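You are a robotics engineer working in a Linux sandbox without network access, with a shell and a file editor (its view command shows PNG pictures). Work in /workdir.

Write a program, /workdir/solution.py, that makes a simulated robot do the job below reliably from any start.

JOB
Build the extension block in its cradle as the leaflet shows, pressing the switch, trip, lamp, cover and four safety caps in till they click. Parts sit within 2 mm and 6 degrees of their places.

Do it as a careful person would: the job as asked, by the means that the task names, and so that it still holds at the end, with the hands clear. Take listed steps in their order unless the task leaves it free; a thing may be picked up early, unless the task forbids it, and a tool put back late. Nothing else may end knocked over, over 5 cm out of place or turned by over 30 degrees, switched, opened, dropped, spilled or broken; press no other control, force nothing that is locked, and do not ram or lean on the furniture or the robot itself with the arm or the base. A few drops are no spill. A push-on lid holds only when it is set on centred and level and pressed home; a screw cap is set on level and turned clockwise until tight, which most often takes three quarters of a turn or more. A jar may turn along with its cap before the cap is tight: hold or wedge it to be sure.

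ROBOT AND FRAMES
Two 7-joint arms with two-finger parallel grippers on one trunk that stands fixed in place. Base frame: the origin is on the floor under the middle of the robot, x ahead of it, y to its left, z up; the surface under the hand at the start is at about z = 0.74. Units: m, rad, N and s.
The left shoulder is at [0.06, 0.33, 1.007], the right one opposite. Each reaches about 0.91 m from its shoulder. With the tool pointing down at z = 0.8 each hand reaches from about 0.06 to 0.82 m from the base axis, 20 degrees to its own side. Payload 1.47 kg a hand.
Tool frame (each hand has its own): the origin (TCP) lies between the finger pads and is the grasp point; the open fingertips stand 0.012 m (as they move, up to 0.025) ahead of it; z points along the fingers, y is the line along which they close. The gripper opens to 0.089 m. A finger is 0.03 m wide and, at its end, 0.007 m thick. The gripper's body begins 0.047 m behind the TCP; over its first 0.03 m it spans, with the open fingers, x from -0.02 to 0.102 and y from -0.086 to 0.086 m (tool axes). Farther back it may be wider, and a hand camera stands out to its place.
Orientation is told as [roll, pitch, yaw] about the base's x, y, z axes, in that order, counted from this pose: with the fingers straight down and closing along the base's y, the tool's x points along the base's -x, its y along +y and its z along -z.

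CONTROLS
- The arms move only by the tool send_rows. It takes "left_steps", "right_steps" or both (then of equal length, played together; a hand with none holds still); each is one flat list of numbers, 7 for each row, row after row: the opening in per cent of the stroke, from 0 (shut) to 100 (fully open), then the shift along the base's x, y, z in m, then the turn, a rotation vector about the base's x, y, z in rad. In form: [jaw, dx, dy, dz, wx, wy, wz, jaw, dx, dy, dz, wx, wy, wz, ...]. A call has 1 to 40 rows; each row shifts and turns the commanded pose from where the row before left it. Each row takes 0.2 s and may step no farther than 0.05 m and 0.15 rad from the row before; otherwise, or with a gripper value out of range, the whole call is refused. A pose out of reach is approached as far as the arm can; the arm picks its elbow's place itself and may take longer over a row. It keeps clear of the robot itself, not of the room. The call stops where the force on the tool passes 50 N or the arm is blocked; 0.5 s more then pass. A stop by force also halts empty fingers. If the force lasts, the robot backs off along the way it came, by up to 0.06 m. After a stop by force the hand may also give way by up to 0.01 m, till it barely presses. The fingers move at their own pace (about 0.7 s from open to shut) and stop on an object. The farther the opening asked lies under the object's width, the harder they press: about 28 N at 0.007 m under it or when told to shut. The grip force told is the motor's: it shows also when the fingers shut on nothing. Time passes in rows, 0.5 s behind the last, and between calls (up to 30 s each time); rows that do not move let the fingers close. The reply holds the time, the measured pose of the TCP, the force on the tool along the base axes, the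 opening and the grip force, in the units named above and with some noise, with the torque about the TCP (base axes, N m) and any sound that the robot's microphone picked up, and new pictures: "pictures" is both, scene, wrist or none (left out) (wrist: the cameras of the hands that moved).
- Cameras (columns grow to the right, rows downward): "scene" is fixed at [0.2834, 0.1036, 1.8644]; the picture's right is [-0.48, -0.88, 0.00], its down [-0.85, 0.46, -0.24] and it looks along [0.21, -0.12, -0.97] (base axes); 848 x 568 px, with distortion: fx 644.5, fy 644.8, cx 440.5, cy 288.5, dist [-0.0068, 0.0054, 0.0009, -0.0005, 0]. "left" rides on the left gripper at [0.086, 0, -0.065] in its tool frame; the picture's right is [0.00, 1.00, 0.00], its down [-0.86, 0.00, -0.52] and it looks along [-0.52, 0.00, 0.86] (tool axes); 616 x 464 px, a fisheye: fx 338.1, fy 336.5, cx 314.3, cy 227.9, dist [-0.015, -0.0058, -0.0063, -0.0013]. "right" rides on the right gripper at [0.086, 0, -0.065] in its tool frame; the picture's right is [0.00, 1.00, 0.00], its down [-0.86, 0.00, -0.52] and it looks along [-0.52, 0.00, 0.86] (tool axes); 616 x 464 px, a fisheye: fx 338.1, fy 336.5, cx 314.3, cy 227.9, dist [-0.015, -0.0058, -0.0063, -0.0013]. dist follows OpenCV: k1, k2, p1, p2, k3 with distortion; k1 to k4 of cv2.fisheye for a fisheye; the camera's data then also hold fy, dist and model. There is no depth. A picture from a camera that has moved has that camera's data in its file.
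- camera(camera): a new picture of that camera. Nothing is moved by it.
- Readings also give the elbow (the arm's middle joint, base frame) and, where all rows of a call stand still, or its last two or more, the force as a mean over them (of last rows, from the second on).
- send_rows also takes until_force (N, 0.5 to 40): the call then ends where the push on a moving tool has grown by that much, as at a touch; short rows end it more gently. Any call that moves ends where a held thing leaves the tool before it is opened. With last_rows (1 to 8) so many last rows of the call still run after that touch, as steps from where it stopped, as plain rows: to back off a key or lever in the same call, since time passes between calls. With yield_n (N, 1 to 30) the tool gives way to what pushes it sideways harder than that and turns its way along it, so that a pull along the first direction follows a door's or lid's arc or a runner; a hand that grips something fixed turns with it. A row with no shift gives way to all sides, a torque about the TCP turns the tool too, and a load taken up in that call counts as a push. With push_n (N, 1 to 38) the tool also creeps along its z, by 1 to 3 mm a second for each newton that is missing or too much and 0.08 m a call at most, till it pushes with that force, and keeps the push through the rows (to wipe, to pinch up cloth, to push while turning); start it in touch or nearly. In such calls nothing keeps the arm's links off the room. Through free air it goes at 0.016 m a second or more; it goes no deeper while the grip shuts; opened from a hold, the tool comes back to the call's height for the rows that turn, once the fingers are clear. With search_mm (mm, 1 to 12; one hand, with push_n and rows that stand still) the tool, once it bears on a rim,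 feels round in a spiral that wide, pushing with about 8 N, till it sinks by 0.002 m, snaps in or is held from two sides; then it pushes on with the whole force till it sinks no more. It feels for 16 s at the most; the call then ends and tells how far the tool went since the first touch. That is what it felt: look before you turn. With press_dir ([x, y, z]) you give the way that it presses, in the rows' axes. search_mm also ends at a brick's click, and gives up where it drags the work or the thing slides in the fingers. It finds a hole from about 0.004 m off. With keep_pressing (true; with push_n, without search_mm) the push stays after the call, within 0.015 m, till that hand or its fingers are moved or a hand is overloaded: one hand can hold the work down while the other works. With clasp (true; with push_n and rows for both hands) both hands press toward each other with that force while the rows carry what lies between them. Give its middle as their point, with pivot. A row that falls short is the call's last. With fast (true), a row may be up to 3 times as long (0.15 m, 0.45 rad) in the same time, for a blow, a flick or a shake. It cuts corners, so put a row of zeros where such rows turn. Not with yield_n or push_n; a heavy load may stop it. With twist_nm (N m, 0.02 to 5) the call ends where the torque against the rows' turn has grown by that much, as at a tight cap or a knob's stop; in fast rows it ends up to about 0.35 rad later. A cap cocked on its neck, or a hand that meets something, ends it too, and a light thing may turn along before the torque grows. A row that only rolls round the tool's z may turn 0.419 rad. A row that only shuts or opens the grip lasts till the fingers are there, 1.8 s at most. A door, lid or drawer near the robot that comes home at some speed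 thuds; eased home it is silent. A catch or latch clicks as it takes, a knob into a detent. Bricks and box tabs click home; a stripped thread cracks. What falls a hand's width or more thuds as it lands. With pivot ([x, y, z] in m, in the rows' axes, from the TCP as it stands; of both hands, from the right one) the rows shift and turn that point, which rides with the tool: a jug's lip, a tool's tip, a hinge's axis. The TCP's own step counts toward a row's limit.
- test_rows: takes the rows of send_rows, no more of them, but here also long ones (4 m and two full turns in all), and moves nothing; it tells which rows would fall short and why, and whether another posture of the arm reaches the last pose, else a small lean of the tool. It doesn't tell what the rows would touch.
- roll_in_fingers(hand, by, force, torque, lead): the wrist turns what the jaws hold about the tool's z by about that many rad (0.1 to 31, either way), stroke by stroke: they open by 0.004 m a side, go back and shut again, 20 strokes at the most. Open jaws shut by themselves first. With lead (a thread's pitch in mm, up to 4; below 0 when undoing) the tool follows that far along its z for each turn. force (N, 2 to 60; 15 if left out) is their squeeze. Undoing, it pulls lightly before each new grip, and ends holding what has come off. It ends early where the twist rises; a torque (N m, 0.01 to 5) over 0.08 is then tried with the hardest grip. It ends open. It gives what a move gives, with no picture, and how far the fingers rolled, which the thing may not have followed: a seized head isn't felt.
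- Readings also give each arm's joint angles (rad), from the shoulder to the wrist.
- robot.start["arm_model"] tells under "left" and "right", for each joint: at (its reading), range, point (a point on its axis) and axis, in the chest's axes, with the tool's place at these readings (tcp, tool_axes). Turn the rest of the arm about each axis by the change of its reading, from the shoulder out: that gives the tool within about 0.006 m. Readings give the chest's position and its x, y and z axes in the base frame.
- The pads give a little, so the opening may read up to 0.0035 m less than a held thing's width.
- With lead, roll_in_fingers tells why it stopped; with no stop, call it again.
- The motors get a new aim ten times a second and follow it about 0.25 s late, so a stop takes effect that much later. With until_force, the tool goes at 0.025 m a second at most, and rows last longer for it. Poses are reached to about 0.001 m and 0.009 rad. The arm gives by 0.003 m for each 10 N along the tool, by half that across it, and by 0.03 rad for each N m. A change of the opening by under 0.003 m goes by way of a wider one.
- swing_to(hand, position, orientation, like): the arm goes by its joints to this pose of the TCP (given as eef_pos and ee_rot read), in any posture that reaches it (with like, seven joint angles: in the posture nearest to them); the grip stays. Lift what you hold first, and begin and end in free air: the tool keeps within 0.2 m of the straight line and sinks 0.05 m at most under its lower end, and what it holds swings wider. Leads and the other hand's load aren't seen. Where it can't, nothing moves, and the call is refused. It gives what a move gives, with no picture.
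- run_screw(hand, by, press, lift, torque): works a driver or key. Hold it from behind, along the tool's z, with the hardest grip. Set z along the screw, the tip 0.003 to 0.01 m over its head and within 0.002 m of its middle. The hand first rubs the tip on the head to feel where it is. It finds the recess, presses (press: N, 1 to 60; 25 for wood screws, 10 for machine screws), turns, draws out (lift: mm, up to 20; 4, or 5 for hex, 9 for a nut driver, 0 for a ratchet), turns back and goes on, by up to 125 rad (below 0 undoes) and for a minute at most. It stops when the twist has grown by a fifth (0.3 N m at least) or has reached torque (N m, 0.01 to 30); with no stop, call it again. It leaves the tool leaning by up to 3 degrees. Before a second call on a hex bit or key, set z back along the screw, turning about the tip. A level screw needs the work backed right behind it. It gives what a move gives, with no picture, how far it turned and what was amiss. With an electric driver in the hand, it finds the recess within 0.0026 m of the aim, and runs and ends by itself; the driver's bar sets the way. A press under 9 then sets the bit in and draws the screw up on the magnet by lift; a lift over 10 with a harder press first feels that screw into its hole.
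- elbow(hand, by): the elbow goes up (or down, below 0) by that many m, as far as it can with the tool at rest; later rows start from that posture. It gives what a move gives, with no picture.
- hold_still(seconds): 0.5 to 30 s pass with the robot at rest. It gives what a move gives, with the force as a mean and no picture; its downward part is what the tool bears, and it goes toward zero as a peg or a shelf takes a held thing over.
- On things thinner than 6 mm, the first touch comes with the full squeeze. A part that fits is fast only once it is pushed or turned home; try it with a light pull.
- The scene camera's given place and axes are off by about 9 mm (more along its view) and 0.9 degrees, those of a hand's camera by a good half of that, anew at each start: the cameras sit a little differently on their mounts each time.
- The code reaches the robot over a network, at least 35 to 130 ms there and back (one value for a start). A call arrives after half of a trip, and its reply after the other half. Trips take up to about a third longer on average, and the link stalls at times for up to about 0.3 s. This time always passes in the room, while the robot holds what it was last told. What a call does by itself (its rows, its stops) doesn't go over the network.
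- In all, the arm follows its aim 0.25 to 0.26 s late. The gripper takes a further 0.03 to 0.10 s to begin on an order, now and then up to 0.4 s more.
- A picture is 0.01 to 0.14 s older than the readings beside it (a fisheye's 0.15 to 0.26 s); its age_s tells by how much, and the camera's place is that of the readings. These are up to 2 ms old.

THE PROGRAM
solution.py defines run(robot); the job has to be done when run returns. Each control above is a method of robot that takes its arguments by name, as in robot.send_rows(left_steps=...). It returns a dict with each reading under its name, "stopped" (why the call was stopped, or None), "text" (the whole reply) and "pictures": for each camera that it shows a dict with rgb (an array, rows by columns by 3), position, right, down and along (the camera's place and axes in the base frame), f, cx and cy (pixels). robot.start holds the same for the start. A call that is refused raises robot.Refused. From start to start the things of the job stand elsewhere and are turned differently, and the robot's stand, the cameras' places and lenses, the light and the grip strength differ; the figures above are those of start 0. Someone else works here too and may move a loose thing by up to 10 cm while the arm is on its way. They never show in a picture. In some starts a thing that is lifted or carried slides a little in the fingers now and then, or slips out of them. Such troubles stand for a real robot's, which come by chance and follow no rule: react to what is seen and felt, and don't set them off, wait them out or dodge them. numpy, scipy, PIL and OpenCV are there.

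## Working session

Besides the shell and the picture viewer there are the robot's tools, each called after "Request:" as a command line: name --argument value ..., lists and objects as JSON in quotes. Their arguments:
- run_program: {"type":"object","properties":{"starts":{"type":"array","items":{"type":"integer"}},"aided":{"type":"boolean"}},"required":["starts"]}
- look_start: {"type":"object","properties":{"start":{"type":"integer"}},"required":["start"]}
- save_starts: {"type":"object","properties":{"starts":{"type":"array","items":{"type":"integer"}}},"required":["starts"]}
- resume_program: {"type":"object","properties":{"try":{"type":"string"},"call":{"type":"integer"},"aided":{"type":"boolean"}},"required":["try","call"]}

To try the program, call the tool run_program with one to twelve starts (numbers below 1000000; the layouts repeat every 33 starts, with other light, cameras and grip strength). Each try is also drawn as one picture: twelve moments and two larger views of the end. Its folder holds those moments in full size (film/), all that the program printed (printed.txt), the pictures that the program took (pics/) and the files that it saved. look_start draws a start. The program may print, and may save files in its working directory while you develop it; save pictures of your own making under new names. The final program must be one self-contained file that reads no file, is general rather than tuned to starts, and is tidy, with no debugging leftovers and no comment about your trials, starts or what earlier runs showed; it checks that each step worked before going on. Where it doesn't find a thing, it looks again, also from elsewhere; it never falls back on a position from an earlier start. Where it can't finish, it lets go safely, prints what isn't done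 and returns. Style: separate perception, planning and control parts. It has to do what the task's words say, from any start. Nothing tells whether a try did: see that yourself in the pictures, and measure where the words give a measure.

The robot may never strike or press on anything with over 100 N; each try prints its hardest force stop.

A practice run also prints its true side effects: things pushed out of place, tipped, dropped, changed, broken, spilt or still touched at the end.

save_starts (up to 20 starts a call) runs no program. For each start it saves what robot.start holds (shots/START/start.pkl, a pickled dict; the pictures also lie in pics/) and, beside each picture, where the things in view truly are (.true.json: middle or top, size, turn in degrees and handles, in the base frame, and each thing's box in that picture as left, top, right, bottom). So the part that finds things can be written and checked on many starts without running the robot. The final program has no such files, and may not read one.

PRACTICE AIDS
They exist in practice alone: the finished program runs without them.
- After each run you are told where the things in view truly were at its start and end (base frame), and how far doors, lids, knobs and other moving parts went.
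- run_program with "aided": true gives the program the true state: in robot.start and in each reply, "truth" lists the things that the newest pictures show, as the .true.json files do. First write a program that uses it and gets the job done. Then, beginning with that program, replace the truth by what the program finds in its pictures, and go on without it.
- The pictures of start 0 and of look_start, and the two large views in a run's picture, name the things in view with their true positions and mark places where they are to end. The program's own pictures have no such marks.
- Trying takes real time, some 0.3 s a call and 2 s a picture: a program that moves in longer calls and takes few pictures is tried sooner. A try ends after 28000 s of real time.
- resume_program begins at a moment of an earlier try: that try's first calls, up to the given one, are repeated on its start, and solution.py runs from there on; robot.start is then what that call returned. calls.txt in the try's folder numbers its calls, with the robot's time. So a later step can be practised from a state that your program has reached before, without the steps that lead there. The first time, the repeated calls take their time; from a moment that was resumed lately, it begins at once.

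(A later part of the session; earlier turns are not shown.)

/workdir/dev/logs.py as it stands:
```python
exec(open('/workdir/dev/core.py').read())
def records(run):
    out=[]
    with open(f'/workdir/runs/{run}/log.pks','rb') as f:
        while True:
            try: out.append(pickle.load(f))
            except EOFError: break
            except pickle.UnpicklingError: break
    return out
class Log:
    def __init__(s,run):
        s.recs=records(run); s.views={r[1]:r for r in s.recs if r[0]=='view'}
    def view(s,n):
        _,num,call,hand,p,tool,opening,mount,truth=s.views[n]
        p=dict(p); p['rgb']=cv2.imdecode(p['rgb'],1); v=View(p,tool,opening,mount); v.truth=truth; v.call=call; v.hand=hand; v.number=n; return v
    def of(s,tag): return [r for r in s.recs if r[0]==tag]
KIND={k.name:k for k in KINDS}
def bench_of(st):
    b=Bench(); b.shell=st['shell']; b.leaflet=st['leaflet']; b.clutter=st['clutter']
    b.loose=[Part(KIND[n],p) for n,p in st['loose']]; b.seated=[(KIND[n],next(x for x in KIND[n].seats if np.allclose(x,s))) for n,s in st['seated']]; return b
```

Request:
run_program --starts '[12,26,27,29,32,35,44,40]' --aided true

```text
start 12: the program ran to its end; ended at 1074 s after 496 calls; force stops 0; side effects: none; picture: runs/028_start12/film.png
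truly, at the start (base frame, m): brass contact rail middle [0.703, -0.125, 0.756], turned -90.0 degrees; brass contact rail middle [0.745, -0.125, 0.756], turned -90.0 degrees; white terminal block middle [0.779, -0.073, 0.756], turned -68.0 degrees; grey cord entry middle [0.538, 0.036, 0.749], turned 107.0 degrees; grey outlet insert middle [0.726, 0.284, 0.755], turned -72.0 degrees; grey outlet insert middle [0.691, 0.099, 0.764], turned -179.0 degrees; grey outlet insert middle [0.515, 0.119, 0.755], turned -73.0 degrees; grey outlet insert middle [0.81, 0.229, 0.759], turned 159.0 degrees; red rocker switch middle [0.511, -0.077, 0.756], turned 35.0 degrees; black overload trip middle [0.871, 0.161, 0.756], turned -170.0 degrees; green pilot lamp middle [0.608, 0.028, 0.765], turned 54.0 degrees; white block cover middle [0.75, -0.365, 0.757], turned -90.0 degrees; orange safety cap middle [0.556, -0.281, 0.753], turned 123.0 degrees; orange safety cap middle [0.505, -0.437, 0.753], turned -96.0 degrees; orange safety cap middle [0.623, -0.371, 0.76], turned 29.0 degrees; orange safety cap middle [0.524, -0.171, 0.753], turned 19.0 degrees
truly, at the end (base frame, m): white terminal block middle [0.624, -0.012, 0.759], turned 90.0 degrees; grey cord entry middle [0.624, 0.006, 0.762], turned -90.0 degrees; grey outlet insert middle [0.624, -0.103, 0.767], turned -90.0 degrees; grey outlet insert middle [0.624, -0.223, 0.767], turned 90.0 degrees; grey outlet insert middle [0.624, -0.183, 0.767], turned 90.0 degrees; grey outlet insert middle [0.624, -0.143, 0.767], turned 90.0 degrees; red rocker switch middle [0.624, -0.038, 0.769], turned 90.0 degrees; black overload trip middle [0.613, -0.068, 0.769], turned 90.0 degrees; white block cover middle [0.624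, -0.125, 0.773], turned -90.0 degrees; orange safety cap middle [0.624, -0.143, 0.784], turned 90.0 degrees; orange safety cap middle [0.624, -0.223, 0.784], turned -90.0 degrees; orange safety cap middle [0.624, -0.183, 0.784], turned -89.0 degrees; orange safety cap middle [0.624, -0.103, 0.784], turned 90.0 degrees; folded blue t-shirt middle [0.45, -0.87, 0.771], turned -89.0 degrees; folded blue t-shirt middle [0.456, -0.863, 0.75], turned -91.0 degrees
The extension block is built.

start 26: the program ran to its end; ended at 1154 s after 551 calls; force stops 0; side effects: none; picture: runs/028_start26/film.png
truly, at the start (base frame, m): brass contact rail middle [0.603, 0.025, 0.756], turned -90.0 degrees; brass contact rail middle [0.678, 0.055, 0.756], turned 103.0 degrees; white terminal block middle [0.438, 0.002, 0.747], turned -157.0 degrees; grey cord entry middle [0.514, 0.203, 0.758], turned 12.0 degrees; grey outlet insert middle [0.466, 0.302, 0.759], turned 57.0 degrees; grey outlet insert middle [0.784, 0.33, 0.755], turned -138.0 degrees; grey outlet insert middle [0.581, 0.202, 0.764], turned 113.0 degrees; grey outlet insert middle [0.644, 0.292, 0.764], turned -173.0 degrees; red rocker switch middle [0.685, 0.445, 0.755], turned 153.0 degrees; black overload trip middle [0.392, 0.43, 0.756], turned -42.0 degrees; green pilot lamp middle [0.624, 0.435, 0.756], turned 55.0 degrees; white block cover middle [0.65, -0.215, 0.757], turned -90.0 degrees; orange safety cap middle [0.414, -0.245, 0.753], turned -93.0 degrees; orange safety cap middle [0.724, -0.243, 0.753], turned 73.0 degrees; orange safety cap middle [0.517, -0.392, 0.753], turned -69.0 degrees; orange safety cap middle [0.424, -0.29, 0.751], turned -27.0 degrees
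truly, at the end (base frame, m): grey outlet insert middle [0.523, -0.074, 0.767], turned 90.0 degrees; grey outlet insert middle [0.523, 0.047, 0.767], turned 90.0 degrees; grey outlet insert middle [0.523, -0.033, 0.767], turned 90.0 degrees; grey outlet insert middle [0.523, 0.007, 0.767], turned 90.0 degrees; red rocker switch middle [0.523, 0.112, 0.769], turned 90.0 degrees; black overload trip middle [0.512, 0.082, 0.769], turned -89.0 degrees; green pilot lamp middle [0.537, 0.082, 0.768], turned -14.0 degrees; white block cover middle [0.523, 0.025, 0.773], turned -90.0 degrees; orange safety cap middle [0.523, 0.007, 0.784], turned 90.0 degrees; orange safety cap middle [0.523, 0.047, 0.784], turned 90.0 degrees; orange safety cap middle [0.523, -0.073, 0.784], turned -90.0 degrees; orange safety cap middle [0.523, -0.033, 0.784], turned 90.0 degrees; folded blue t-shirt middle [0.35, -0.72, 0.771], turned -89.0 degrees; folded blue t-shirt middle [0.356, -0.713, 0.75], turned -91.0 degrees; green lead middle [0.617, -0.53, 0.743]; yellow lead middle [0.617, 0.575, 0.743]
Trying again: the outlet insert does not lie as it seemed to.
Trying again: the outlet insert is not where it was.
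Trying again: the safety cap slipped out of the fingers.
The extension block is built.

start 27: the program ran to its end; ended at 1330 s after 619 calls; force stops 0; side effects: none; picture: runs/028_start27/film.png
truly, at the start (base frame, m): brass contact rail middle [0.606, 0.214, 0.756], turned -93.0 degrees; brass contact rail middle [0.731, -0.081, 0.747], turned -92.0 degrees; white terminal block middle [0.604, 0.458, 0.756], turned 68.0 degrees; grey cord entry middle [0.572, 0.024, 0.758], turned 172.0 degrees; grey outlet insert middle [0.437, 0.496, 0.755], turned 12.0 degrees; grey outlet insert middle [0.523, 0.42, 0.764], turned -24.0 degrees; grey outlet insert middle [0.435, 0.38, 0.755], turned 166.0 degrees; grey outlet insert middle [0.72, 0.073, 0.755], turned 176.0 degrees; red rocker switch middle [0.453, 0.214, 0.756], turned 0.0 degrees; black overload trip middle [0.446, 0.279, 0.756], turned 3.0 degrees; green pilot lamp middle [0.502, 0.336, 0.765], turned 139.0 degrees; white block cover middle [0.65, -0.165, 0.757], turned -90.0 degrees; orange safety cap middle [0.413, -0.232, 0.753], turned -124.0 degrees; orange safety cap middle [0.418, -0.012, 0.753], turned -177.0 degrees; orange safety cap middle [0.508, -0.335, 0.753], turned 3.0 degrees; orange safety cap middle [0.532, -0.109, 0.762], turned -31.0 degrees
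truly, at the end (base frame, m): grey cord entry middle [0.524, 0.206, 0.762], turned -90.0 degrees; grey outlet insert middle [0.524, 0.097, 0.767], turned -90.0 degrees; grey outlet insert middle [0.524, 0.057, 0.767], turned -90.0 degrees; grey outlet insert middle [0.524, 0.017, 0.767], turned 90.0 degrees; grey outlet insert middle [0.524, -0.023, 0.767], turned 90.0 degrees; red rocker switch middle [0.524, 0.162, 0.769], turned -89.0 degrees; black overload trip middle [0.513, 0.132, 0.769], turned 90.0 degrees; green pilot lamp middle [0.538, 0.132, 0.768], turned -112.0 degrees; white block cover middle [0.524, 0.075, 0.773], turned -90.0 degrees; orange safety cap middle [0.524, 0.017, 0.784], turned 90.0 degrees; orange safety cap middle [0.524, 0.097, 0.784], turned -90.0 degrees; orange safety cap middle [0.524, -0.023, 0.784], turned -90.0 degrees; orange safety cap middle [0.524, 0.057, 0.784], turned 90.0 degrees; folded blue t-shirt middle [0.35, -0.67, 0.771], turned -89.0 degrees; folded blue t-shirt middle [0.355, -0.663, 0.75], turned -91.0 degrees; green lead middle [0.617, -0.48, 0.743]
Trying again: the contact rail slipped out of the fingers.
Trying again: the contact rail is not where it was.
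Trying again: the contact rail is not where it was.
Trying again: the fingers did not get hold of the contact rail.
The extension block is built.

start 29: the program ran to its end; ended at 1012 s after 509 calls; force stops 0; side effects: none; picture: runs/028_start29/film.png
truly, at the start (base frame, m): brass contact rail middle [0.631, -0.009, 0.756], turned 101.0 degrees; brass contact rail middle [0.695, -0.025, 0.756], turned -90.0 degrees; white terminal block middle [0.649, 0.132, 0.756], turned 156.0 degrees; grey cord entry middle [0.623, 0.348, 0.758], turned -113.0 degrees; grey outlet insert middle [0.748, 0.058, 0.764], turned -179.0 degrees; grey outlet insert middle [0.457, 0.272, 0.755], turned 161.0 degrees; grey outlet insert middle [0.467, 0.393, 0.755], turned 169.0 degrees; grey outlet insert middle [0.683, 0.373, 0.759], turned 108.0 degrees; red rocker switch middle [0.674, 0.213, 0.765], turned 100.0 degrees; black overload trip middle [0.407, 0.013, 0.756], turned 10.0 degrees; green pilot lamp middle [0.75, 0.29, 0.765], turned -98.0 degrees; white block cover middle [0.743, -0.311, 0.757], turned 5.0 degrees; orange safety cap middle [0.771, -0.043, 0.753], turned -81.0 degrees; orange safety cap middle [0.482, -0.056, 0.753], turned 147.0 degrees; orange safety cap middle [0.534, -0.46, 0.753], turned -59.0 degrees; orange safety cap middle [0.464, -0.208, 0.753], turned 78.0 degrees
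truly, at the end (base frame, m): grey outlet insert middle [0.574, -0.124, 0.767], turned 90.0 degrees; grey outlet insert middle [0.574, -0.084, 0.767], turned 90.0 degrees; grey outlet insert middle [0.574, -0.004, 0.767], turned 90.0 degrees; grey outlet insert middle [0.574, -0.044, 0.767], turned -90.0 degrees; red rocker switch middle [0.574, 0.061, 0.769], turned 90.0 degrees; black overload trip middle [0.563, 0.031, 0.769], turned 91.0 degrees; green pilot lamp middle [0.588, 0.031, 0.768], turned -158.0 degrees; white block cover middle [0.574, -0.026, 0.773], turned -90.0 degrees; orange safety cap middle [0.574, -0.004, 0.784], turned -90.0 degrees; orange safety cap middle [0.574, -0.044, 0.784], turned 90.0 degrees; orange safety cap middle [0.574, -0.084, 0.784], turned -90.0 degrees; orange safety cap middle [0.574, -0.124, 0.784], turned 90.0 degrees; folded blue t-shirt middle [0.4, -0.77, 0.771], turned -89.0 degrees; folded blue t-shirt middle [0.405, -0.763, 0.75], turned -91.0 degrees; yellow lead middle [0.667, 0.525, 0.743]; green lead middle [0.667, -0.58, 0.743]
Trying again: the safety cap is not where it was.
The extension block is built.

start 32: the program ran to its end; ended at 990 s after 484 calls; force stops 0; side effects: none; picture: runs/028_start32/film.png
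truly, at the start (base frame, m): brass contact rail middle [0.402, -0.006, 0.747], turned -115.0 degrees; brass contact rail middle [0.662, 0.065, 0.756], turned -96.0 degrees; white terminal block middle [0.719, 0.213, 0.747], turned 110.0 degrees; grey cord entry middle [0.723, 0.315, 0.749], turned 112.0 degrees; grey outlet insert middle [0.419, 0.174, 0.755], turned -53.0 degrees; grey outlet insert middle [0.634, 0.353, 0.764], turned 53.0 degrees; grey outlet insert middle [0.714, 0.428, 0.755], turned 98.0 degrees; grey outlet insert middle [0.531, 0.437, 0.759], turned 164.0 degrees; red rocker switch middle [0.623, 0.248, 0.765], turned -98.0 degrees; black overload trip middle [0.475, 0.232, 0.765], turned 180.0 degrees; green pilot lamp middle [0.535, 0.351, 0.765], turned 158.0 degrees; white block cover middle [0.715, -0.262, 0.756], turned -9.0 degrees; orange safety cap middle [0.581, -0.35, 0.762], turned -1.0 degrees; orange safety cap middle [0.419, -0.265, 0.753], turned -24.0 degrees; orange safety cap middle [0.487, -0.38, 0.751], turned 174.0 degrees; orange safety cap middle [0.402, -0.13, 0.753], turned 14.0 degrees
truly, at the end (base frame, m): grey outlet insert middle [0.523, -0.073, 0.767], turned 91.0 degrees; grey outlet insert middle [0.524, -0.033, 0.767], turned -89.0 degrees; grey outlet insert middle [0.524, 0.007, 0.767], turned 90.0 degrees; grey outlet insert middle [0.524, 0.047, 0.767], turned 91.0 degrees; red rocker switch middle [0.524, 0.112, 0.769], turned -90.0 degrees; black overload trip middle [0.513, 0.082, 0.769], turned -90.0 degrees; green pilot lamp middle [0.538, 0.082, 0.768], turned -28.0 degrees; white block cover middle [0.523, 0.025, 0.773], turned -90.0 degrees; orange safety cap middle [0.523, -0.073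, 0.784], turned -89.0 degrees; orange safety cap middle [0.523, 0.007, 0.784], turned 90.0 degrees; orange safety cap middle [0.524, 0.047, 0.784], turned -90.0 degrees; folded blue t-shirt middle [0.35, -0.72, 0.771], turned -89.0 degrees; folded blue t-shirt middle [0.356, -0.713, 0.75], turned -91.0 degrees; yellow lead middle [0.617, 0.575, 0.743]; green lead middle [0.617, -0.53, 0.743]; red lead middle [0.637, 0.501, 0.743]
Trying again: the safety cap is not where it was.
The extension block is built.

start 35: the program ran to its end; ended at 1025 s after 497 calls; force stops 0; side effects: none; picture: runs/028_start35/film.png
truly, at the start (base frame, m): brass contact rail middle [0.703, -0.075, 0.756], turned -90.0 degrees; brass contact rail middle [0.829, -0.093, 0.747], turned -100.0 degrees; white terminal block middle [0.556, 0.199, 0.747], turned 174.0 degrees; grey cord entry middle [0.578, 0.136, 0.758], turned -22.0 degrees; grey outlet insert middle [0.72, 0.268, 0.764], turned -141.0 degrees; grey outlet insert middle [0.545, -0.037, 0.755], turned -17.0 degrees; grey outlet insert middle [0.439, -0.037, 0.755], turned 97.0 degrees; grey outlet insert middle [0.806, 0.123, 0.759], turned -131.0 degrees; red rocker switch middle [0.44, 0.24, 0.756], turned -12.0 degrees; black overload trip middle [0.842, 0.208, 0.756], turned -41.0 degrees; green pilot lamp middle [0.654, 0.209, 0.765], turned 104.0 degrees; white block cover middle [0.787, -0.399, 0.757], turned 6.0 degrees; orange safety cap middle [0.702, 0.041, 0.762], turned -137.0 degrees; orange safety cap middle [0.54, -0.113, 0.753], turned 118.0 degrees; orange safety cap middle [0.558, -0.421, 0.753], turned 144.0 degrees; orange safety cap middle [0.529, -0.353, 0.753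], turned -21.0 degrees
truly, at the end (base frame, m): grey outlet insert middle [0.624, -0.053, 0.767], turned 90.0 degrees; grey outlet insert middle [0.623, -0.173, 0.767], turned 90.0 degrees; grey outlet insert middle [0.623, -0.133, 0.767], turned -90.0 degrees; grey outlet insert middle [0.624, -0.093, 0.767], turned -90.0 degrees; red rocker switch middle [0.624, 0.012, 0.769], turned 90.0 degrees; black overload trip middle [0.613, -0.018, 0.769], turned -90.0 degrees; green pilot lamp middle [0.638, -0.018, 0.768], turned 152.0 degrees; white block cover middle [0.623, -0.075, 0.773], turned -90.0 degrees; orange safety cap middle [0.624, -0.053, 0.784], turned -90.0 degrees; orange safety cap middle [0.623, -0.093, 0.784], turned 90.0 degrees; orange safety cap middle [0.623, -0.173, 0.784], turned 90.0 degrees; orange safety cap middle [0.623, -0.133, 0.784], turned 90.0 degrees; folded blue t-shirt middle [0.45, -0.82, 0.771], turned -89.0 degrees; folded blue t-shirt middle [0.456, -0.813, 0.75], turned -91.0 degrees; yellow lead middle [0.717, 0.475, 0.743]
The extension block is built.

start 44: the program ran to its end; ended at 956 s after 489 calls; force stops 0; side effects: none; picture: runs/028_start44/film.png
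truly, at the start (base frame, m): brass contact rail middle [0.703, 0.075, 0.756], turned -90.0 degrees; brass contact rail middle [0.745, 0.075, 0.756], turned -90.0 degrees; white terminal block middle [0.669, 0.268, 0.756], turned -30.0 degrees; grey cord entry middle [0.739, 0.311, 0.758], turned -68.0 degrees; grey outlet insert middle [0.458, 0.138, 0.755], turned 81.0 degrees; grey outlet insert middle [0.539, 0.375, 0.755], turned 35.0 degrees; grey outlet insert middle [0.461, 0.379, 0.755], turned 48.0 degrees; grey outlet insert middle [0.757, 0.412, 0.764], turned -105.0 degrees; red rocker switch middle [0.469, 0.084, 0.756], turned -145.0 degrees; black overload trip middle [0.537, 0.313, 0.748], turned -13.0 degrees; green pilot lamp middle [0.79, 0.177, 0.765], turned 177.0 degrees; white block cover middle [0.75, -0.165, 0.757], turned -90.0 degrees; orange safety cap middle [0.535, -0.134, 0.753], turned 104.0 degrees; orange safety cap middle [0.55, -0.257, 0.753], turned -163.0 degrees; orange safety cap middle [0.641, -0.284, 0.762], turned -172.0 degrees; orange safety cap middle [0.526, 0.019, 0.753], turned 22.0 degrees
truly, at the end (base frame, m): grey outlet insert middle [0.623, -0.023, 0.767], turned 90.0 degrees; grey outlet insert middle [0.623, 0.017, 0.767], turned -90.0 degrees; grey outlet insert middle [0.623, 0.057, 0.767], turned -90.0 degrees; grey outlet insert middle [0.623, 0.097, 0.767], turned 90.0 degrees; red rocker switch middle [0.623, 0.162, 0.769], turned -90.0 degrees; black overload trip middle [0.612, 0.132, 0.769], turned 90.0 degrees; green pilot lamp middle [0.637, 0.132, 0.768], turned 155.0 degrees; white block cover middle [0.623, 0.075, 0.773], turned -90.0 degrees; orange safety cap middle [0.623, 0.057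, 0.784], turned -90.0 degrees; orange safety cap middle [0.623, 0.017, 0.784], turned -90.0 degrees; orange safety cap middle [0.623, -0.023, 0.784], turned 90.0 degrees; orange safety cap middle [0.623, 0.097, 0.784], turned 90.0 degrees; folded blue t-shirt middle [0.45, -0.67, 0.771], turned -89.0 degrees; folded blue t-shirt middle [0.456, -0.663, 0.75], turned -91.0 degrees; green lead middle [0.717, -0.48, 0.743]
The extension block is built.

start 40: the program ran to its end; ended at 1160 s after 586 calls; force stops 0; side effects: none; picture: runs/028_start40/film.png
truly, at the start (base frame, m): brass contact rail middle [0.586, -0.241, 0.756], turned -12.0 degrees; brass contact rail middle [0.722, 0.242, 0.747], turned 79.0 degrees; white terminal block middle [0.696, 0.366, 0.756], turned 121.0 degrees; grey cord entry middle [0.445, 0.094, 0.749], turned -135.0 degrees; grey outlet insert middle [0.475, 0.276, 0.764], turned 159.0 degrees; grey outlet insert middle [0.402, 0.447, 0.755], turned 165.0 degrees; grey outlet insert middle [0.619, 0.415, 0.759], turned -132.0 degrees; grey outlet insert middle [0.552, 0.444, 0.755], turned -177.0 degrees; red rocker switch middle [0.521, 0.366, 0.765], turned -75.0 degrees; black overload trip middle [0.454, 0.395, 0.756], turned -32.0 degrees; green pilot lamp middle [0.438, 0.143, 0.756], turned 153.0 degrees; white block cover middle [0.71, -0.242, 0.754], turned -90.0 degrees; orange safety cap middle [0.442, -0.032, 0.753], turned -143.0 degrees; orange safety cap middle [0.422, -0.232, 0.753], turned -11.0 degrees; orange safety cap middle [0.438, -0.115, 0.753], turned -53.0 degrees; orange safety cap middle [0.606, -0.053, 0.762], turned 34.0 degrees
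truly, at the end (base frame, m): grey cord entry middle [0.524, 0.156, 0.762], turned -90.0 degrees; grey outlet insert middle [0.524, -0.034, 0.767], turned 90.0 degrees; grey outlet insert middle [0.523, -0.074, 0.767], turned -90.0 degrees; grey outlet insert middle [0.524, 0.007, 0.767], turned -90.0 degrees; grey outlet insert middle [0.523, 0.047, 0.767], turned 90.0 degrees; red rocker switch middle [0.523, 0.112, 0.769], turned -90.0 degrees; black overload trip middle [0.512, 0.082, 0.769], turned -90.0 degrees; green pilot lamp middle [0.537, 0.082, 0.768], turned -115.0 degrees; white block cover middle [0.523, 0.025, 0.773], turned -90.0 degrees; orange safety cap middle [0.523, 0.047, 0.784], turned -90.0 degrees; orange safety cap middle [0.523, -0.073, 0.784], turned 90.0 degrees; orange safety cap middle [0.523, -0.033, 0.784], turned 90.0 degrees; orange safety cap middle [0.523, 0.007, 0.784], turned -90.0 degrees; folded blue t-shirt middle [0.35, -0.72, 0.771], turned -89.0 degrees; folded blue t-shirt middle [0.356, -0.713, 0.75], turned -91.0 degrees; green lead middle [0.617, -0.53, 0.743]
Trying again: the contact rail does not lie as it seemed to.
Trying again: the outlet insert does not lie as it seemed to.
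Trying again: the outlet insert is not where it was.
The extension block is built.
```

```bash
cd /workdir; cp -r src src_v5; python dev/chk.py runs/028_* 2>&1 | tail -20; cat dev/chk.py dev/m2.py; python dev/m2.py runs/028_* 2>&1 | tail -30
```

```text
Traceback (most recent call last):
  File "/workdir/dev/chk.py", line 5, in <module>
    L=Log(run); S=L.of('seat')
  File "<string>", line 12, in __init__
  File "<string>", line 4, in records
FileNotFoundError: [Errno 2] No such file or directory: '/workdir/runs/runs/028_start12/log.pks'
exec(open('/workdir/dev/logs.py').read())
# truth of the seated parts, last seen: offset from the ideal layout (fitted), yaw and tilt
KEY={'contact rail':'rail','terminal block':'terminal','cord entry':'entry','switch':'switch','trip':'trip','lamp':'lamp','outlet insert':'insert','cover':'cover','safety cap':'safety cap'}
for run in sys.argv[1:]:
    L=Log(run); S=L.of('seat')
    if not S: continue
    shell=S[-1][5]['shell']; rows=[]
    for kind in KINDS:
        for seat in kind.seats:
            g=kind.centre(shell@seat); last=None
            for n,r in L.views.items():
                for t in r[8] or []:
                    if KEY[kind.name] in t['name'] and norm(np.array(t['centre'])-g)<0.006: last=t
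            rows.append((kind,None) if last is None else (kind,(np.array(last['centre'])-g)*1000,(last['yaw']+90+90)%180-90 if not kind.round else 0,min(last['tilt'],180-last['tilt'])))
    ok=[r for r in rows if r[1] is not None]; m=np.median([r[1][:2] for r in ok],axis=0)
    print(run,'n',len(ok),'maxxy %.1f'%max(norm(r[1][:2]-m) for r in ok),'z',' '.join('%.0f'%r[1][2] for r in ok),'|',[(KEY[r[0].name],r[2],r[3]) for r in ok if abs(r[2])>1 or r[3]>1])
exec(open('/workdir/dev/logs.py').read())
np.set_printoptions(precision=0, suppress=True, linewidth=200)
# things that turn up at a new place on the ground without a hand having been there
for run in sys.argv[1:]:
    L=Log(run); calls=[r for r in L.of('call')]; known=[]; clock={}
    for l in open(f'runs/{run}/trace.txt'):
        w=l.split()
        if len(w)>2 and w[0].isdigit() and w[1].isdigit(): clock[int(w[0])]=int(w[1])
    shell=L.of('survey')[0][1]['shell']
    for n,r in L.views.items():
        for t in r[8] or []:
            if not any(k in t['name'] for k in ('rail','terminal','entry','switch','trip','lamp','insert','cover','cap')): continue
            c=np.array(t['centre'])*1000
            k=[e for e in known if e[4]==t['name'] and norm(e[0]-c)<4]
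            if k: k[0][2]=r[2]
            else: known.append([c,r[2],r[2],t['tilt'],t['name']])
    for e in known:
        c=e[0]; loc=apply(inverse(shell),c/1000)
        if e[1]<=20 or c[2]>772 or (abs(loc[0])<0.135 and abs(loc[1])<0.03): continue
        prev=[p for p in known if p[4]==e[4] and p[2]<e[1] and p[0][2]<772 and norm(p[0]-c)<130]
        if not prev: continue
        p=max(prev,key=lambda p:p[2])
        touched=[r for r in calls if p[2]<=r[1]<=e[1] and norm(apply(r[4],0.025*Z)*1000-p[0])<(60 if 'rail' in e[4] or 'cover' in e[4] else 30)]
        if not touched: print(run,e[4],p[0],'t',p[3],'->',c,'t',e[3],'d %.0f'%norm(c-p[0]),'calls',p[2],e[1],'clock',clock[min(clock,key=lambda k:abs(k-e[1]))])
Traceback (most recent call last):
  File "/workdir/dev/m2.py", line 5, in <module>
    L=Log(run); calls=[r for r in L.of('call')]; known=[]; clock={}
  File "<string>", line 12, in __init__
  File "<string>", line 4, in records
FileNotFoundError: [Errno 2] No such file or directory: '/workdir/runs/runs/028_start12/log.pks'
```

```bash
cd /workdir; grep -v "block \[\|heard\|unw\|swing_to None\|swing_to was" runs/028_start27/trace.txt | cut -c1-170 | sed -n 1,75p
```

```text
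  20    48 cal left [523.   75.1 749.1] from [527.3  80.8 749. ]
  39    93 cal right [522.9  75.2 749.4] from [523.   75.1 749.1]
  39    93 survey 16 missing [] shell [522.9  75.1 749.2] clutter 16107 cpu 86
  39    93 == contact rail [38.  -9.5] cpu 86
  50   162   seen [19, 20] [605.8 213.7 756.2] err[-0.2 -0.3  0.2] tilt 0/0 f0.81 r0.79 s0.73
  50   162   plan 3.9 L t0 cy tip[20, 0, 9] -> L t0 cy tip[20, 0, 9] SEAT
  52   173   recheck [0.  0.1 0. ] err[-0.1 -0.2  0.2] tilt 0/0
  54   178   seized w5.4/6.0 miss [ 0.1 -0.1 -0.2]
  57   183   held [22] [-0.7  0.   0.3] [-0.  -0.5  0.1] f0.30 r0.29 s0.56 err[-0.3  0.5 -0.6] tilt 0/2 prior err[-0.3 -0.2 -0.4] tilt 0/2
  59   187   sink 5 left -0.1 [ 0.4 -0.2]
  60   188   pushed True [ 0.5 -0.3 -0.2] F [-2.3  1.7  7.2]
  64   192   seat [23] [ 0.3 -0.6  0.5] 1.4 deg f0.57 r0.54 s0.68 true err[-0.3 -0.1 -0.3] tilt 0/0
  64   192 == contact rail [38.   9.5] cpu 101
  71   216   seen [24, 25] [731.1 -80.9 747.0] err[0.1 0.1 0. ] tilt 0/0 f0.51 r0.80 s0.78
  71   216   plan 5.6 R t13 cy tip[20, 0, 9] -> R t0 cy tip[20, 0, 9] SEAT
  74   231   recheck [-0.1 -0.   0. ] err[0.  0.1 0. ] tilt 0/0
  76   237   seized w5.5/6.0 miss [ 0.8 -0.5  0. ]
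  78   242    !! send_rows stopped in row 9 (right hand): the held thing left the tool; the commanded pose is now the measured one ["right joints allow a turn about the t
  78   242   SETBACK the contact rail slipped out of the fingers
  78   242 == contact rail [38.   9.5] cpu 111
  87   265   audit []
  87   265   search contact rail
  91   274   found contact rail [array([709.5, -68.2, 749.1])]
  97   294   seen [33, 34] [709.6 -68.5 749.6] err[ 0.6 -0.5 -0.4] tilt 64/62 f0.85 r0.83 s0.66
  97   294   drag R [702.  -81.8 780.8] by [  31.4 -100.    -0. ]
 100   310   sink 3 left 0.2 [-0.3  0.1]
 102   317 == contact rail [38.   9.5] cpu 128
 107   326   seen [35, 36] None
 107   326   SETBACK the contact rail is not where it was
 107   326 == contact rail [38.   9.5] cpu 134
 107   326   search contact rail
 112   343   found contact rail [array([709.6, -67.9, 742.8])]
 118   358   seen [39, 40] [708.9 -68.0 749.3] err[-0.1 -0.   0.3] tilt 64/62 f0.90 r0.76 s0.62
 118   358   drag R [701.6 -81.7 780.3] by [  31.4 -100.    -0. ]
 121   375   sink 3 left 0.4 [-0.3  0.6]
 123   382 == contact rail [38.   9.5] cpu 144
 128   395   seen [41, 42] None
 128   395   SETBACK the contact rail is not where it was
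 128   395 == contact rail [38.   9.5] cpu 150
 128   395   search contact rail
 134   420   found contact rail [array([709.8, -69.3, 748.3])]
 139   440   seen [45, 46] [710.4 -69.7 748.4] err[ 0.4 -0.7 -0.6] tilt 63/61 f0.85 r0.67 s0.72
 139   440   drag R [703.7 -83.7 779.4] by [ 25.1 -62.5  -0. ]
 143   458   sink 3 left 2.2 [-0.3  1.1]
 145   464 == contact rail [38.   9.5] cpu 160
 151   480   seen [47, 48] [714.1 -70.2 747.2] err[0.1 0.8 0.2] tilt 34/34 f0.69 r0.69 s0.68
 151   480   plan 8.5 R t0 cy tip[20, 0, 10] -> R t0 cy tip[20, 0, 10] SEAT
 154   502   recheck [ 0.  -0.5 -0.2] err[0.1 0.3 0. ] tilt 34/34
 158   510   SETBACK the fingers did not get hold of the contact rail
 158   510 == contact rail [38.   9.5] cpu 176
 164   526   seen [50, 51] [725.8 -71.5 742.8] err[-0.2 -0.5 -0.2] tilt 80/80 f0.74 r0.91 s0.64
 164   526   plan 16.4 R t0 cz tip[-60, 2, 7] HANDOVER -> L t0 cy tip[20, 0, 9] SEAT
 167   546   recheck [0.  0.1 0. ] err[-0.2 -0.4 -0.2] tilt 80/80
 170   554   seized w15.0/14.0 miss [ 0.1  0.5 -0.8]
 176   565   held [53, 54] [-0.2  0.   0.2] [0.5 0.1 0. ] f0.82 r0.77 s0.66 err[-0.2 -0.7  0.5] tilt 24/19 prior err[ 0.  -0.8  0.6] tilt 25/19
 178   570   seized w5.9/6.0 miss [ 0.   0.3 -0.1]
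 184   589   held [55] [-0.3  0.   0.3] [-0.5 -0.2  0. ] f0.60 r0.43 s0.71 err[-0.3  0.6  0.4] tilt 1/3 prior err[-0.4  0.9  0.7] tilt 0/3
 186   593   sink 5 left 0.6 [0.1 0.3]
 187   594   pushed True [0.6 0.2 0.4] F [-3.   2.3  7.6]
 191   598   seat [56] [-0.  -0.1  0.6] 0.4 deg f0.75 r0.65 s0.64 true err[-0.4  0.9 -0.3] tilt 0/0
 195   613   seen [57, 58] [604.1 458.0 756.2] err[0.1 0.  0.2] tilt 0/0 f0.61 r0.65 s0.68
 195   613   plan 6.0 L t15 cy tip[-5, 0, 11] -> L t15 cy tip[-5, 0, 11] SEAT
 197   626   recheck [-0.  -0.1  0.1] err[ 0.  -0.1  0.3] tilt 0/0
 199   631   seized w24.1/24.0 miss [-0.3  0.2 -1.2]
 202   636   held [60] [ 0.9 -0.1 -0.2] [ 0.2 -1.7 -0.1] f0.64 r0.82 s0.61 err[0.1 1.2 1.2] tilt 2/1 prior err[0.2 0.2 1.2] tilt 0/1
 204   641   sink 5 left 1.9 [0.7 0.4]
 205   642   pushed True [0.7 0.3 1.7] F [-2.3  1.4  7.7]
 209   646   seat [61] [ 0.3 -0.1  1.2] 2.2 deg f0.45 r0.89 s0.67 true err[-0.6  0.7 -0.3] tilt 0/0
 209   646 == cord entry [-130.8    0. ] cpu 210
 214   664   seen [62, 63] [571.8 23.8 757.9] err[-0.2 -0.2 -0.1] tilt 180/0 f0.83 r0.80 s0.62
 214   664   plan 4.2 L t0 cx tip[0, 0, 4] -> L t0 cx tip[0, 0, 4] SEAT
 216   674   recheck [ 0. -0. -0.] err[-0.2 -0.2 -0.1] tilt 180/0
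 218   678   seized w8.7/8.7 miss [-0.  -0.4 -0.4]
 221   684   held [65] [-0.2 -0.1 -0.1] [-0.1 -1.1  0.2] f0.62 r0.24 s0.62 err[ 0.4  0.2 -0.5] tilt 179/2 prior err[ 0.7  0.1 -0.6] tilt 180/2
 223   688   sink 5 left 0.3 [-0.3  0.3]
```

```bash
cd /workdir; R=$(cd runs; ls -d 028_*); python dev/chk.py $R 2>&1 | tail -20; python dev/m2.py $R 2>&1 | tail -30; cat dev/a12.py; python dev/a12.py 028_start27 33 34 35 47
```

```text
028_start12 n 16 maxxy 0.5 z 0 0 0 0 1 1 0 1 1 1 1 1 1 1 1 1 | []
028_start26 n 16 maxxy 1.1 z 0 0 0 0 1 1 1 1 1 1 1 1 1 1 1 1 | []
028_start27 n 16 maxxy 0.9 z 0 0 0 0 1 1 1 1 1 1 1 1 1 1 1 1 | []
028_start29 n 16 maxxy 1.1 z 0 0 0 0 1 1 1 1 1 1 1 1 1 1 1 1 | []
028_start32 n 16 maxxy 0.8 z 0 0 0 0 2 1 1 1 1 1 1 1 1 1 1 1 | []
028_start35 n 16 maxxy 0.6 z 0 0 0 0 1 1 0 1 1 1 1 1 1 1 1 1 | []
028_start40 n 16 maxxy 1.4 z 0 0 0 0 2 1 1 1 1 1 1 1 1 1 1 1 | []
028_start44 n 16 maxxy 0.6 z 0 0 0 0 2 1 1 1 1 1 1 1 1 1 1 1 | []
028_start26 grey outlet insert [466. 302. 759.] t 13 -> [391. 332. 755.] t 0 d 81 calls 206 209 clock 582
028_start29 orange safety cap [ 464. -208.  753.] t 0 -> [ 399. -161.  751.] t 39 d 80 calls 321 327 clock 845
028_start32 orange safety cap [ 581. -350.  762.] t 0 -> [ 633. -341.  760.] t 39 d 53 calls 326 328 clock 862
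028_start40 grey outlet insert [402. 447. 755.] t 0 -> [473. 485. 755.] t 0 d 81 calls 209 211 clock 562
exec(open('/workdir/dev/logs.py').read())
L=Log(sys.argv[1]); ims=[L.view(int(n)).rgb[::-1,::-1,::-1] for n in sys.argv[2:]]
while len(ims)%3: ims.append(0*ims[0])
cv2.imwrite('v/a8.png',np.vstack([np.hstack(ims[i:i+3]) for i in range(0,len(ims),3)]))
for n in sys.argv[2:]:
    v=L.view(int(n)); print(n,v.call,[(np.round(np.array(t['centre'])*1000).tolist(),t['tilt']) for t in v.truth or [] if 'insert' in t['name']])
33 94 [([523.0, 420.0, 764.0], 0), ([435.0, 380.0, 755.0], 0), ([720.0, 73.0, 755.0], 0)]
34 97 [([523.0, 420.0, 764.0], 0), ([435.0, 380.0, 755.0], 0), ([720.0, 73.0, 755.0], 0)]
35 105 [([523.0, 420.0, 764.0], 0), ([435.0, 380.0, 755.0], 0), ([720.0, 73.0, 755.0], 0)]
47 148 [([523.0, 420.0, 764.0], 0), ([435.0, 380.0, 755.0], 0), ([720.0, 73.0, 755.0], 0)]
```

```bash
cd /workdir; cat src/60_grasps* src/65_plans*
```

```text
# ======================================================================================
# Planning: ways to hold a part
# ======================================================================================

STROKE = 0.089
STANDOFF = 0.035


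class Grasps:
    """Tool poses in a part's frame, each with the width between the pads and the weakness of the hold."""

    def __init__(self, rows):
        self.poses, self.widths, self.weakness = map(np.array, zip(*rows))

    def boxes(self, chosen):
        """Middles and half sizes of boxes round all that the gripper sweeps as it comes in and shuts."""
        widths = self.widths[chosen]
        shift = np.stack([0 * widths, widths / 2, fingertip_lead(widths)], axis=-1)
        corners = [(np.array([shape.low, shape.high + LEAST_SPARE * Y]) + shift[:, None]) * (1, side, 1)
                   for shape in (FINGER, KNUCKLE) for side in BOTH]
        corners += [np.array([s.corners.min(axis=0), s.corners.max(axis=0)]) + 0 * shift[:, None] for s in PALM.solids]
        corners = np.stack(corners, axis=1)
        corners[:, :, 0, 2] -= STANDOFF
        return corners.mean(axis=2), np.ptp(corners, axis=2) / 2

    def gaps(self, first, second):
        """The least gap between two grippers, for pairs of grasps."""
        poses, boxes, gaps = (self.poses[first], self.poses[second]), (self.boxes(first), self.boxes(second)), []
        for k in range(2):
            relative = np.linalg.solve(poses[k], poses[1 - k])
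            middles = apply_all(relative, boxes[1 - k][0])
            halves = boxes[1 - k][1] @ np.abs(np.swapaxes(relative[:, :3, :3], 1, 2))
            own_middles, own_halves = (values[:, :, None] for values in boxes[k])
            gaps.append((np.abs(own_middles - middles[:, None]) - own_halves - halves[:, None]).max(axis=-1))
        return np.maximum(gaps[0], np.swapaxes(gaps[1], 1, 2)).min(axis=(1, 2))


def pinches(points, offset):
    """The sound pinches of points (tool axes, from the part's middle) with the pads' middle at that x."""
    half_pad = FINGER.solids[0].corners[:, 0].max()
    near = points[np.abs(points[:, 0] - offset) < half_pad + 0.0025]
    if len(near) == 0:
        return
    for tip in near[:, 2].min() + np.array([3, 4, 5, 6.5, 8, 10, 12, 14, 17, 20, 24]) * MM:
        if tip > min(near[:, 2].max() + 0.003, points[:, 2].min() + 0.06):
            break
        between = near[near[:, 2] < tip + 0.0015]
        faces = between[:, 1].min(), between[:, 1].max()
        inset = np.minimum(tip - between[:, 2], half_pad - np.abs(between[:, 0] - offset))
        touching = [(inset > 0) & (np.abs(between[:, 1] - face) < 0.45 * MM) for face in faces]
        if not all(side.any() for side in touching) or faces[1] - faces[0] > STROKE - 0.012:
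            continue
        low = np.max([between[side, ::2].min(axis=0) for side in touching], axis=0)
        high = np.min([between[side, ::2].max(axis=0) for side in touching], axis=0)
        opposed = ((between[:, ::2] > low - 1.5 * MM) & (between[:, ::2] < high + 1.5 * MM)).all(axis=1)
        bite = min(inset[side & opposed].max(initial=0) for side in touching)
        if bite > 0.002:
            middle, patch = (low + high) / 2, np.clip(norm(high - low), 0.003, 0.012)
            yield tip, faces, 0.008 / max(norm(high - low), 0.004) + norm(middle) / 3 / patch + (0.0045 / bite) ** 2 + abs(middle[0] - offset) / 0.02


@functools.cache
def grasps_of(kind):
    """Pinches across each axis of a part, from every side, with the camera either way round."""
    shape, rows = kind.shape, []
    for closing, angle in itertools.product((X, Y, Z), np.arange(24) * np.pi / 12):
        ahead = turn(closing * angle) @ perpendicular(closing)
        axes = pose_of(np.transpose([np.cross(closing, ahead), closing, ahead]), shape.middle)
        points = apply(inverse(axes), shape.cloud)
        step = 0.01 if np.ptp(points[:, 0]) > 0.08 else 0.006
        count = int((np.abs(points[:, 0]).max() + 0.011) / step)
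        for offset in np.arange(-count, count + 1) * step:
            for tip, (left, right), weakness in pinches(points, offset):
                origin = offset, (left + right) / 2, tip - fingertip_lead(right - left)
                rows += [(axes @ pose_of(np.diag([s, s, 1.0]), origin), right - left, weakness) for s in BOTH]
    return Grasps(rows)


# ======================================================================================
# Planning: how a part gets from where it lies to its seat
# ======================================================================================

Stance = collections.namedtuple("Stance", "hand pose tool width")
Stance.__doc__ = "Which hand holds a part, the poses of the part and of the tool, and the width between the pads."
Plan = collections.namedtuple("Plan", "cost pick handover place seats")

DRAG_COST, REGRASP_COST, HANDOVER_COST, SAME_REST_COST = 1, 4, 5, 15
DRAG_SHARE, LONGEST_DRAG = 0.8, 0.26  # a dragged part follows the fingertips by this share of their way
DRAG_STEPS = np.outer(BOTH, (0, 4, 8, 12, 16, 20, 25, 35, 50, 80, 120, 170, 230, 300, 370, 440)).ravel()[1:] * MM
DRAG_SHIFTS = np.array(list(itertools.product(DRAG_STEPS, repeat=2)))
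FINGERTIPS = Grasps([(pose @ pose_of(TOOL_DOWN @ turn(pitch * Y)) @ pose_of(position=(aside, 0, -fingertip_lead(0))), 0, abs(aside) / 0.01)
                     for pose in turned_copies(np.eye(4), 12) for s in BOTH
                     for pitch, aside in ((0, 0), (0, 0.01 * s), (0.3 * s, 0.0146 * s), (0.6 * s, 0.0146 * s))])
MEETING_PLACE = np.array([0.44, 0, 0.87])
WITHDRAWAL, PRESS_GAP = 0.11, 0.005


def resembles(tools, other):
    """Which tool poses differ little from another."""
    return (norm(tools[..., :3, 3] - other[:3, 3]) < 0.025) & (np.sum(tools[..., :3, :3] * other[:3, :3], axis=(-1, -2)) > 2.85)


class Station:
    """Where a part is taken up or set down: what that costs for each hand, pose of the part, and grasp."""

    def __init__(self, planner, relief, grasps, poses, easy_tilt, extra=0.0):
        self.arms, self.grasps, self.poses = planner.arms, grasps, np.array(poses)
        tilts = np.arccos(np.clip(-self.poses[:, 2, :3] @ grasps.poses[:, :3, 2].T, -1, 1))
        self.pose_of, self.grasp_of = np.nonzero(tilts < min(1.1, 2.2 * easy_tilt))
        self.tools = self.poses[self.pose_of] @ grasps.poses[self.grasp_of]
        self.efforts = ((tilts / easy_tilt) ** 2 + extra)[self.pose_of, self.grasp_of]
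        self.costs = self.efforts + [arm.strain(self.tools) for arm in self.arms]
        near = np.isfinite(self.costs).any(axis=0)
        self.costs[:, near] += relief.crowding(self.tools[near], grasps.widths[self.grasp_of[near]])
        for hand, tool in planner.failures:
            self.costs[hand, resembles(self.tools, tool)] += 2

    def by_grasp(self):
        """The least cost for each hand and grasp."""
        least = np.full((len(self.arms), len(self.grasps.widths)), np.inf)
        for hand, costs in enumerate(self.costs):
            np.minimum.at(least[hand], self.grasp_of, costs)
        return least

    def stance(self, hand, grasp):
        """The best stance with a grasp that the arm can really take; those that it cannot are struck out."""
        options = np.flatnonzero(self.grasp_of == grasp)
        best = options[np.argmin(self.costs[hand, options])]
        tool = self.tools[best]
        if np.isfinite(self.costs[hand, best]):
            if self.arms[hand].reaches(tool, backed(tool, STANDOFF), shifted(tool, 0.08 * Z)):
                return Stance(hand, self.poses[self.pose_of[best]], tool, self.grasps.widths[grasp])
            self.costs[hand, resembles(self.tools, tool)] = np.inf
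        return None


def cheapest(stations, hands=(0, 1)):
    """The cheapest way for one hand to serve all the stations with one grasp: its cost and its stances."""
    for _ in range(60):
        totals = (stations[0].grasps.weakness + sum(station.by_grasp() for station in stations))[list(hands)]
        hand, grasp = np.unravel_index(np.argmin(totals), totals.shape)
        if np.isinf(totals[hand, grasp]):
            break
        stances = [station.stance(hands[hand], grasp) for station in stations]
        if all(stances):
            return totals[hand, grasp], stances
    return np.inf, [None] * len(stations)


class Planner:
    """Chooses hands, grasps and the places in between."""

    def __init__(self, bench, arms):
        self.bench, self.arms = bench, arms
        self.failures = []

    def _source(self, kind, pose, relief):
        """A part that lies a little askew may be pinched as if it lay square. A blade on its side has to be;
        one that stands may also be pinched with a lean."""
        options, centre = [(twin, 0) for twin in pose @ kind.twins[:3 if kind.round else 1]], kind.centre(pose)
        for twin, _ in list(options):
            for axis in twin[:3, :3].T[np.abs(twin[2, :3]) < 0.75]:
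                square = about(centre, shortest_turn(axis, unit(axis * (1, 1, 0)))) @ twin
                moved = norm(apply(square, kind.shape.corners) - apply(twin, kind.shape.corners)).max()
                if 0.3 * MM < moved < (0.007 if kind.slender else 0.0035):
                    options.append((square, 0.5 + (moved / 0.004) ** 2))
        if kind.slender and abs(pose[2, 2]) < 0.5:
            options = [option for option in options if abs(option[0][2, 2]) < 0.05]
        elif kind.slender and abs(pose[2, 2]) > 0.9:
            options += [(about(centre, turn(lean * pose[:3, 0])) @ pose, 1.5) for lean in (-0.22, 0.22)]
        poses, extra = zip(*options)
        return Station(self, relief, grasps_of(kind), poses, 0.6, np.c_[list(extra)])

    def _mat(self, kind, rest, near, relief):
        spots = relief.free_spots(kind, rest, near)
        return Station(self, relief, grasps_of(kind), np.reshape(spots, (-1, 4, 4)), 0.6)

    def _direct(self, source, target, extra, seats):
        cost, (pick, place) = cheapest([source, target])
        return Plan(cost + extra, pick, None, place, seats)

    def _handed_over(self, source, target, extra, seats, bound):
        """The best plan under a bound in which one hand takes the part up and the other sets it down."""
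        grasps, best = source.grasps, Plan(bound, None, None, None, seats)
        for giver, taker in ((0, 1), (1, 0)):
            costs = [grasps.weakness + station.by_grasp()[hand] for station, hand in ((source, giver), (target, taker))]
            first, second = (np.argsort(cost)[:800] for cost in costs)
            totals = (costs[0][first, None] + costs[1][second] + extra + HANDOVER_COST).ravel()
            pairs = np.argsort(totals)[:min(np.sum(totals < best.cost), 150000)]
            pairs = np.array([first[pairs // len(second)], second[pairs % len(second)], pairs])
            apart = (pair for some in np.array_split(pairs, pairs.shape[1] // 2000 + 1, axis=1)
                     for pair in some.T[grasps.gaps(*some[:2]) > 0.003])
            for given, taken, pair in itertools.islice(apart, 300):
                pick, place = source.stance(giver, given), target.stance(taker, taken)
                handover = pick and place and self._meeting(pick, place)
                if handover:
                    best = Plan(totals[pair], pick, handover, place, seats)
                    break
        return best if best.pick else best._replace(cost=np.inf)

    def _meeting(self, pick, place):
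        """Stances in the air for the two grasps: each hand on its own side, the taker's camera looking down."""
        grasps = np.array([inverse(stance.pose) @ stance.tool for stance in (pick, place)])
        wrists = backed(grasps, Arm.WRIST)[:, :3, 3]
        level = shortest_turn(unit(wrists[0] - wrists[1]) * (place.hand - pick.hand), Y)
        middle = grasps[:, :3, 3].mean(axis=0)
        rotations = [turn(X * lean) @ turn(Y * roll) @ level for lean in (0, -0.35, 0.35) for roll in np.arange(16) * np.pi / 8]
        poses = np.array([pose_of(rotation, MEETING_PLACE - rotation @ middle) for rotation in rotations])
        tools = poses[:, None] @ grasps
        costs = (tools[:, 1] @ NOMINAL_MOUNT)[:, 2, 2] + np.sum(np.square(1 + tools[:, :, 2, 2]), axis=1)
        costs += sum(self.arms[stance.hand].strain(tools[:, k]) for k, stance in enumerate((pick, place)))
        relief = self.bench.relief()
        lifts = np.max([relief.lift(tools[:, k], hand_cloud(STROKE)) for k in range(2)] + [0 * costs], axis=0)
        for best in np.argsort(costs + 10 * lifts)[:12]:
            pose = shifted(poses[best], lifts[best] * Z)
            stances = [Stance(stance.hand, pose, pose @ grasp, stance.width) for stance, grasp in zip((pick, place), grasps)]
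            if all(self.arms[s.hand].reaches(s.tool, backed(s.tool, WITHDRAWAL)) for s in stances):
                return stances
        return None

    def seat(self, kind, seat, relief):
        grasps = grasps_of(kind)
        return Station(self, relief, grasps, self.bench.shell @ seat @ kind.twins, 0.38, grasps.weakness / 2)

    def plan(self, part, seat, without=()):
        """The best next move of a part: into its seat, or else to a place from where it gets there."""
        kind, relief = part.kind, self.bench.relief(but=[part, *without])
        source, target = self._source(kind, part.pose, relief), self.seat(kind, seat, relief)
        plans = [self._direct(source, target, 0, True)]
        if plans[0].cost > REGRASP_COST + 3:
            near = (self.bench.shell @ seat)[:2, 3] * (1, 0.5)
            upright = self._mat(kind, kind.rests[0], near, relief)
            extra = REGRASP_COST + cheapest([target])[0]
            plans.append(self._direct(source, upright, extra, False))
            plans.append(self._handed_over(source, target, 0, True, min(plan.cost for plan in plans)))
            plans.append(self._handed_over(source, upright, extra, False, min(plan.cost for plan in plans)))
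            if min(plan.cost for plan in plans) > SAME_REST_COST + extra:
                plans.append(self._direct(source, self._mat(kind, kind.nearest_rest(part.pose), near, relief), SAME_REST_COST + extra, False))
        best = min(plans, key=lambda plan: plan.cost)
        return best if np.isfinite(best.cost) else None

    def clearing(self, part):
        """A plan that takes a part out of the way, to the mat."""
        relief = self.bench.relief(but=[part])
        mat = self._mat(part.kind, part.kind.nearest_rest(part.pose), part.centre[:2], self.bench.relief())
        plan = self._direct(self._source(part.kind, part.pose, relief), mat, 0, False)
        return plan if plan.pick else None

    def _ease(self, kind, pose, shifts, relief):
        """What it would cost to take up a part that lies level, after each of some shifts."""
        bare = self._source(kind, pose, Relief(floor=apply(pose, kind.shape.corners)[:, 2].min()))
        weakness, widths = (values[bare.grasp_of] for values in (bare.grasps.weakness, bare.grasps.widths))
        costs = np.full(len(shifts), np.inf)
        for best in np.argsort(weakness + bare.costs.min(axis=0))[:40]:
            tools = shifted(np.repeat(bare.tools[[best]], len(shifts), axis=0), shifts)
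            strain = np.min([arm.strain(tools) for arm in self.arms], axis=0)
            costs = np.minimum(costs, weakness[best] + bare.efforts[best] + strain + relief.crowding(tools, np.full(len(tools), widths[best])))
        return costs

    def dragging(self, part):
        """Stances between which shut fingertips draw a low, hemmed-in part to where it is much easier to take up."""
        kind, relief, shell = part.kind, self.bench.relief(but=[part]), self.bench.shell
        rest, cloud = kind.nearest_rest(part.pose), apply(part.pose, kind.shape.cloud)
        here = self._source(kind, part.pose, relief)
        budget = min((here.grasps.weakness + here.by_grasp()).min(), 25) - DRAG_COST - (kind.centre(rest)[2] / 0.0025) ** 2
        if budget < 2:
            return None
        ground = ground_level(shell, cloud).min()
        rest = shifted(rest, (*part.centre[:2], ground))
        shifts = relief.slides(kind.shape, part.pose, rest, DRAG_SHIFTS @ shell[:3, :2].T)
        shifts = shifts[ground_level(shell, part.centre + shifts) == ground]
        costs = self._ease(kind, rest, shifts, relief) + 8 * norm(shifts)
        top = pose_of(shell[:3, :3], cloud[np.argmax(cloud[:, 2] - 0.2 * norm(cloud[:, :2] - part.centre[:2]))])
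        for best in np.argsort(costs)[:min(10, np.sum(costs < budget))]:
            stroke = shifts[best] * min(1 / DRAG_SHARE, LONGEST_DRAG / norm(shifts[best]))
            way = [top, *line(top, shifted(top, stroke), 0.03)]
            cost, stances = cheapest([Station(self, relief, FINGERTIPS, [pose], 0.6) for pose in way])
            if costs[best] + cost / len(way) / 2 < budget:
                return stances[0], stances[-1]
        return None

    def release(self, hand, load, width):
        """A stance in which a hand can lay what it holds on the mat."""
        relief, kind = self.bench.relief(), load.kind
        rests = (kind.rests[:, None] @ kind.twins[::max(1, len(kind.twins) // 4)]).reshape(-1, 4, 4)
        hanging = pose_of(TOOL_DOWN) @ load.pose
        hanging = shifted(hanging, -np.r_[kind.centre(hanging)[:2], apply(hanging, kind.shape.corners)[:, 2].min()])
        options = [(shifted(spot, Z * drop), 2 - spot[2, 2] + 500 * drop + 10 * (rest is hanging)) for rest in (*rests, hanging)
                   for spot in relief.free_spots(kind, rest, MEETING_PLACE[:2]) for drop in (0, 0.004)]
        poses, extra = [pose for pose, _ in options], [cost for _, cost in options]
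        grasp = Grasps([(inverse(load.pose), width, 0)])
        return cheapest([Station(self, relief, grasp, np.reshape(poses, (-1, 4, 4)), 0.6, np.c_[extra])], (hand,))[1][0]

    def pressing(self, point):
        """A stance in which shut fingers press straight down on a point of what is seated."""
        grasp = Grasps([(pose_of(TOOL_DOWN, fingertip_lead(0) * Z), 0, 0)])
        poses = shifted(turned_copies(pose_of(self.bench.shell[:3, :3]), 12), point + PRESS_GAP * Z)
        return cheapest([Station(self, self.bench.relief(), grasp, poses, 0.6)])[1][0]

    def spare(self, part, stance):
        """How much wider than a part the jaws should open as they come in."""
        spares = np.array([0.012, 0.008, LEAST_SPARE]).clip(0, STROKE - stance.width)
        crowding = self.bench.relief(but=[part]).crowding(np.array([stance.tool] * 3), np.full(3, stance.width), spares)
        return spares[np.argmin(crowding + (0, 0.4, 1.6))]
```

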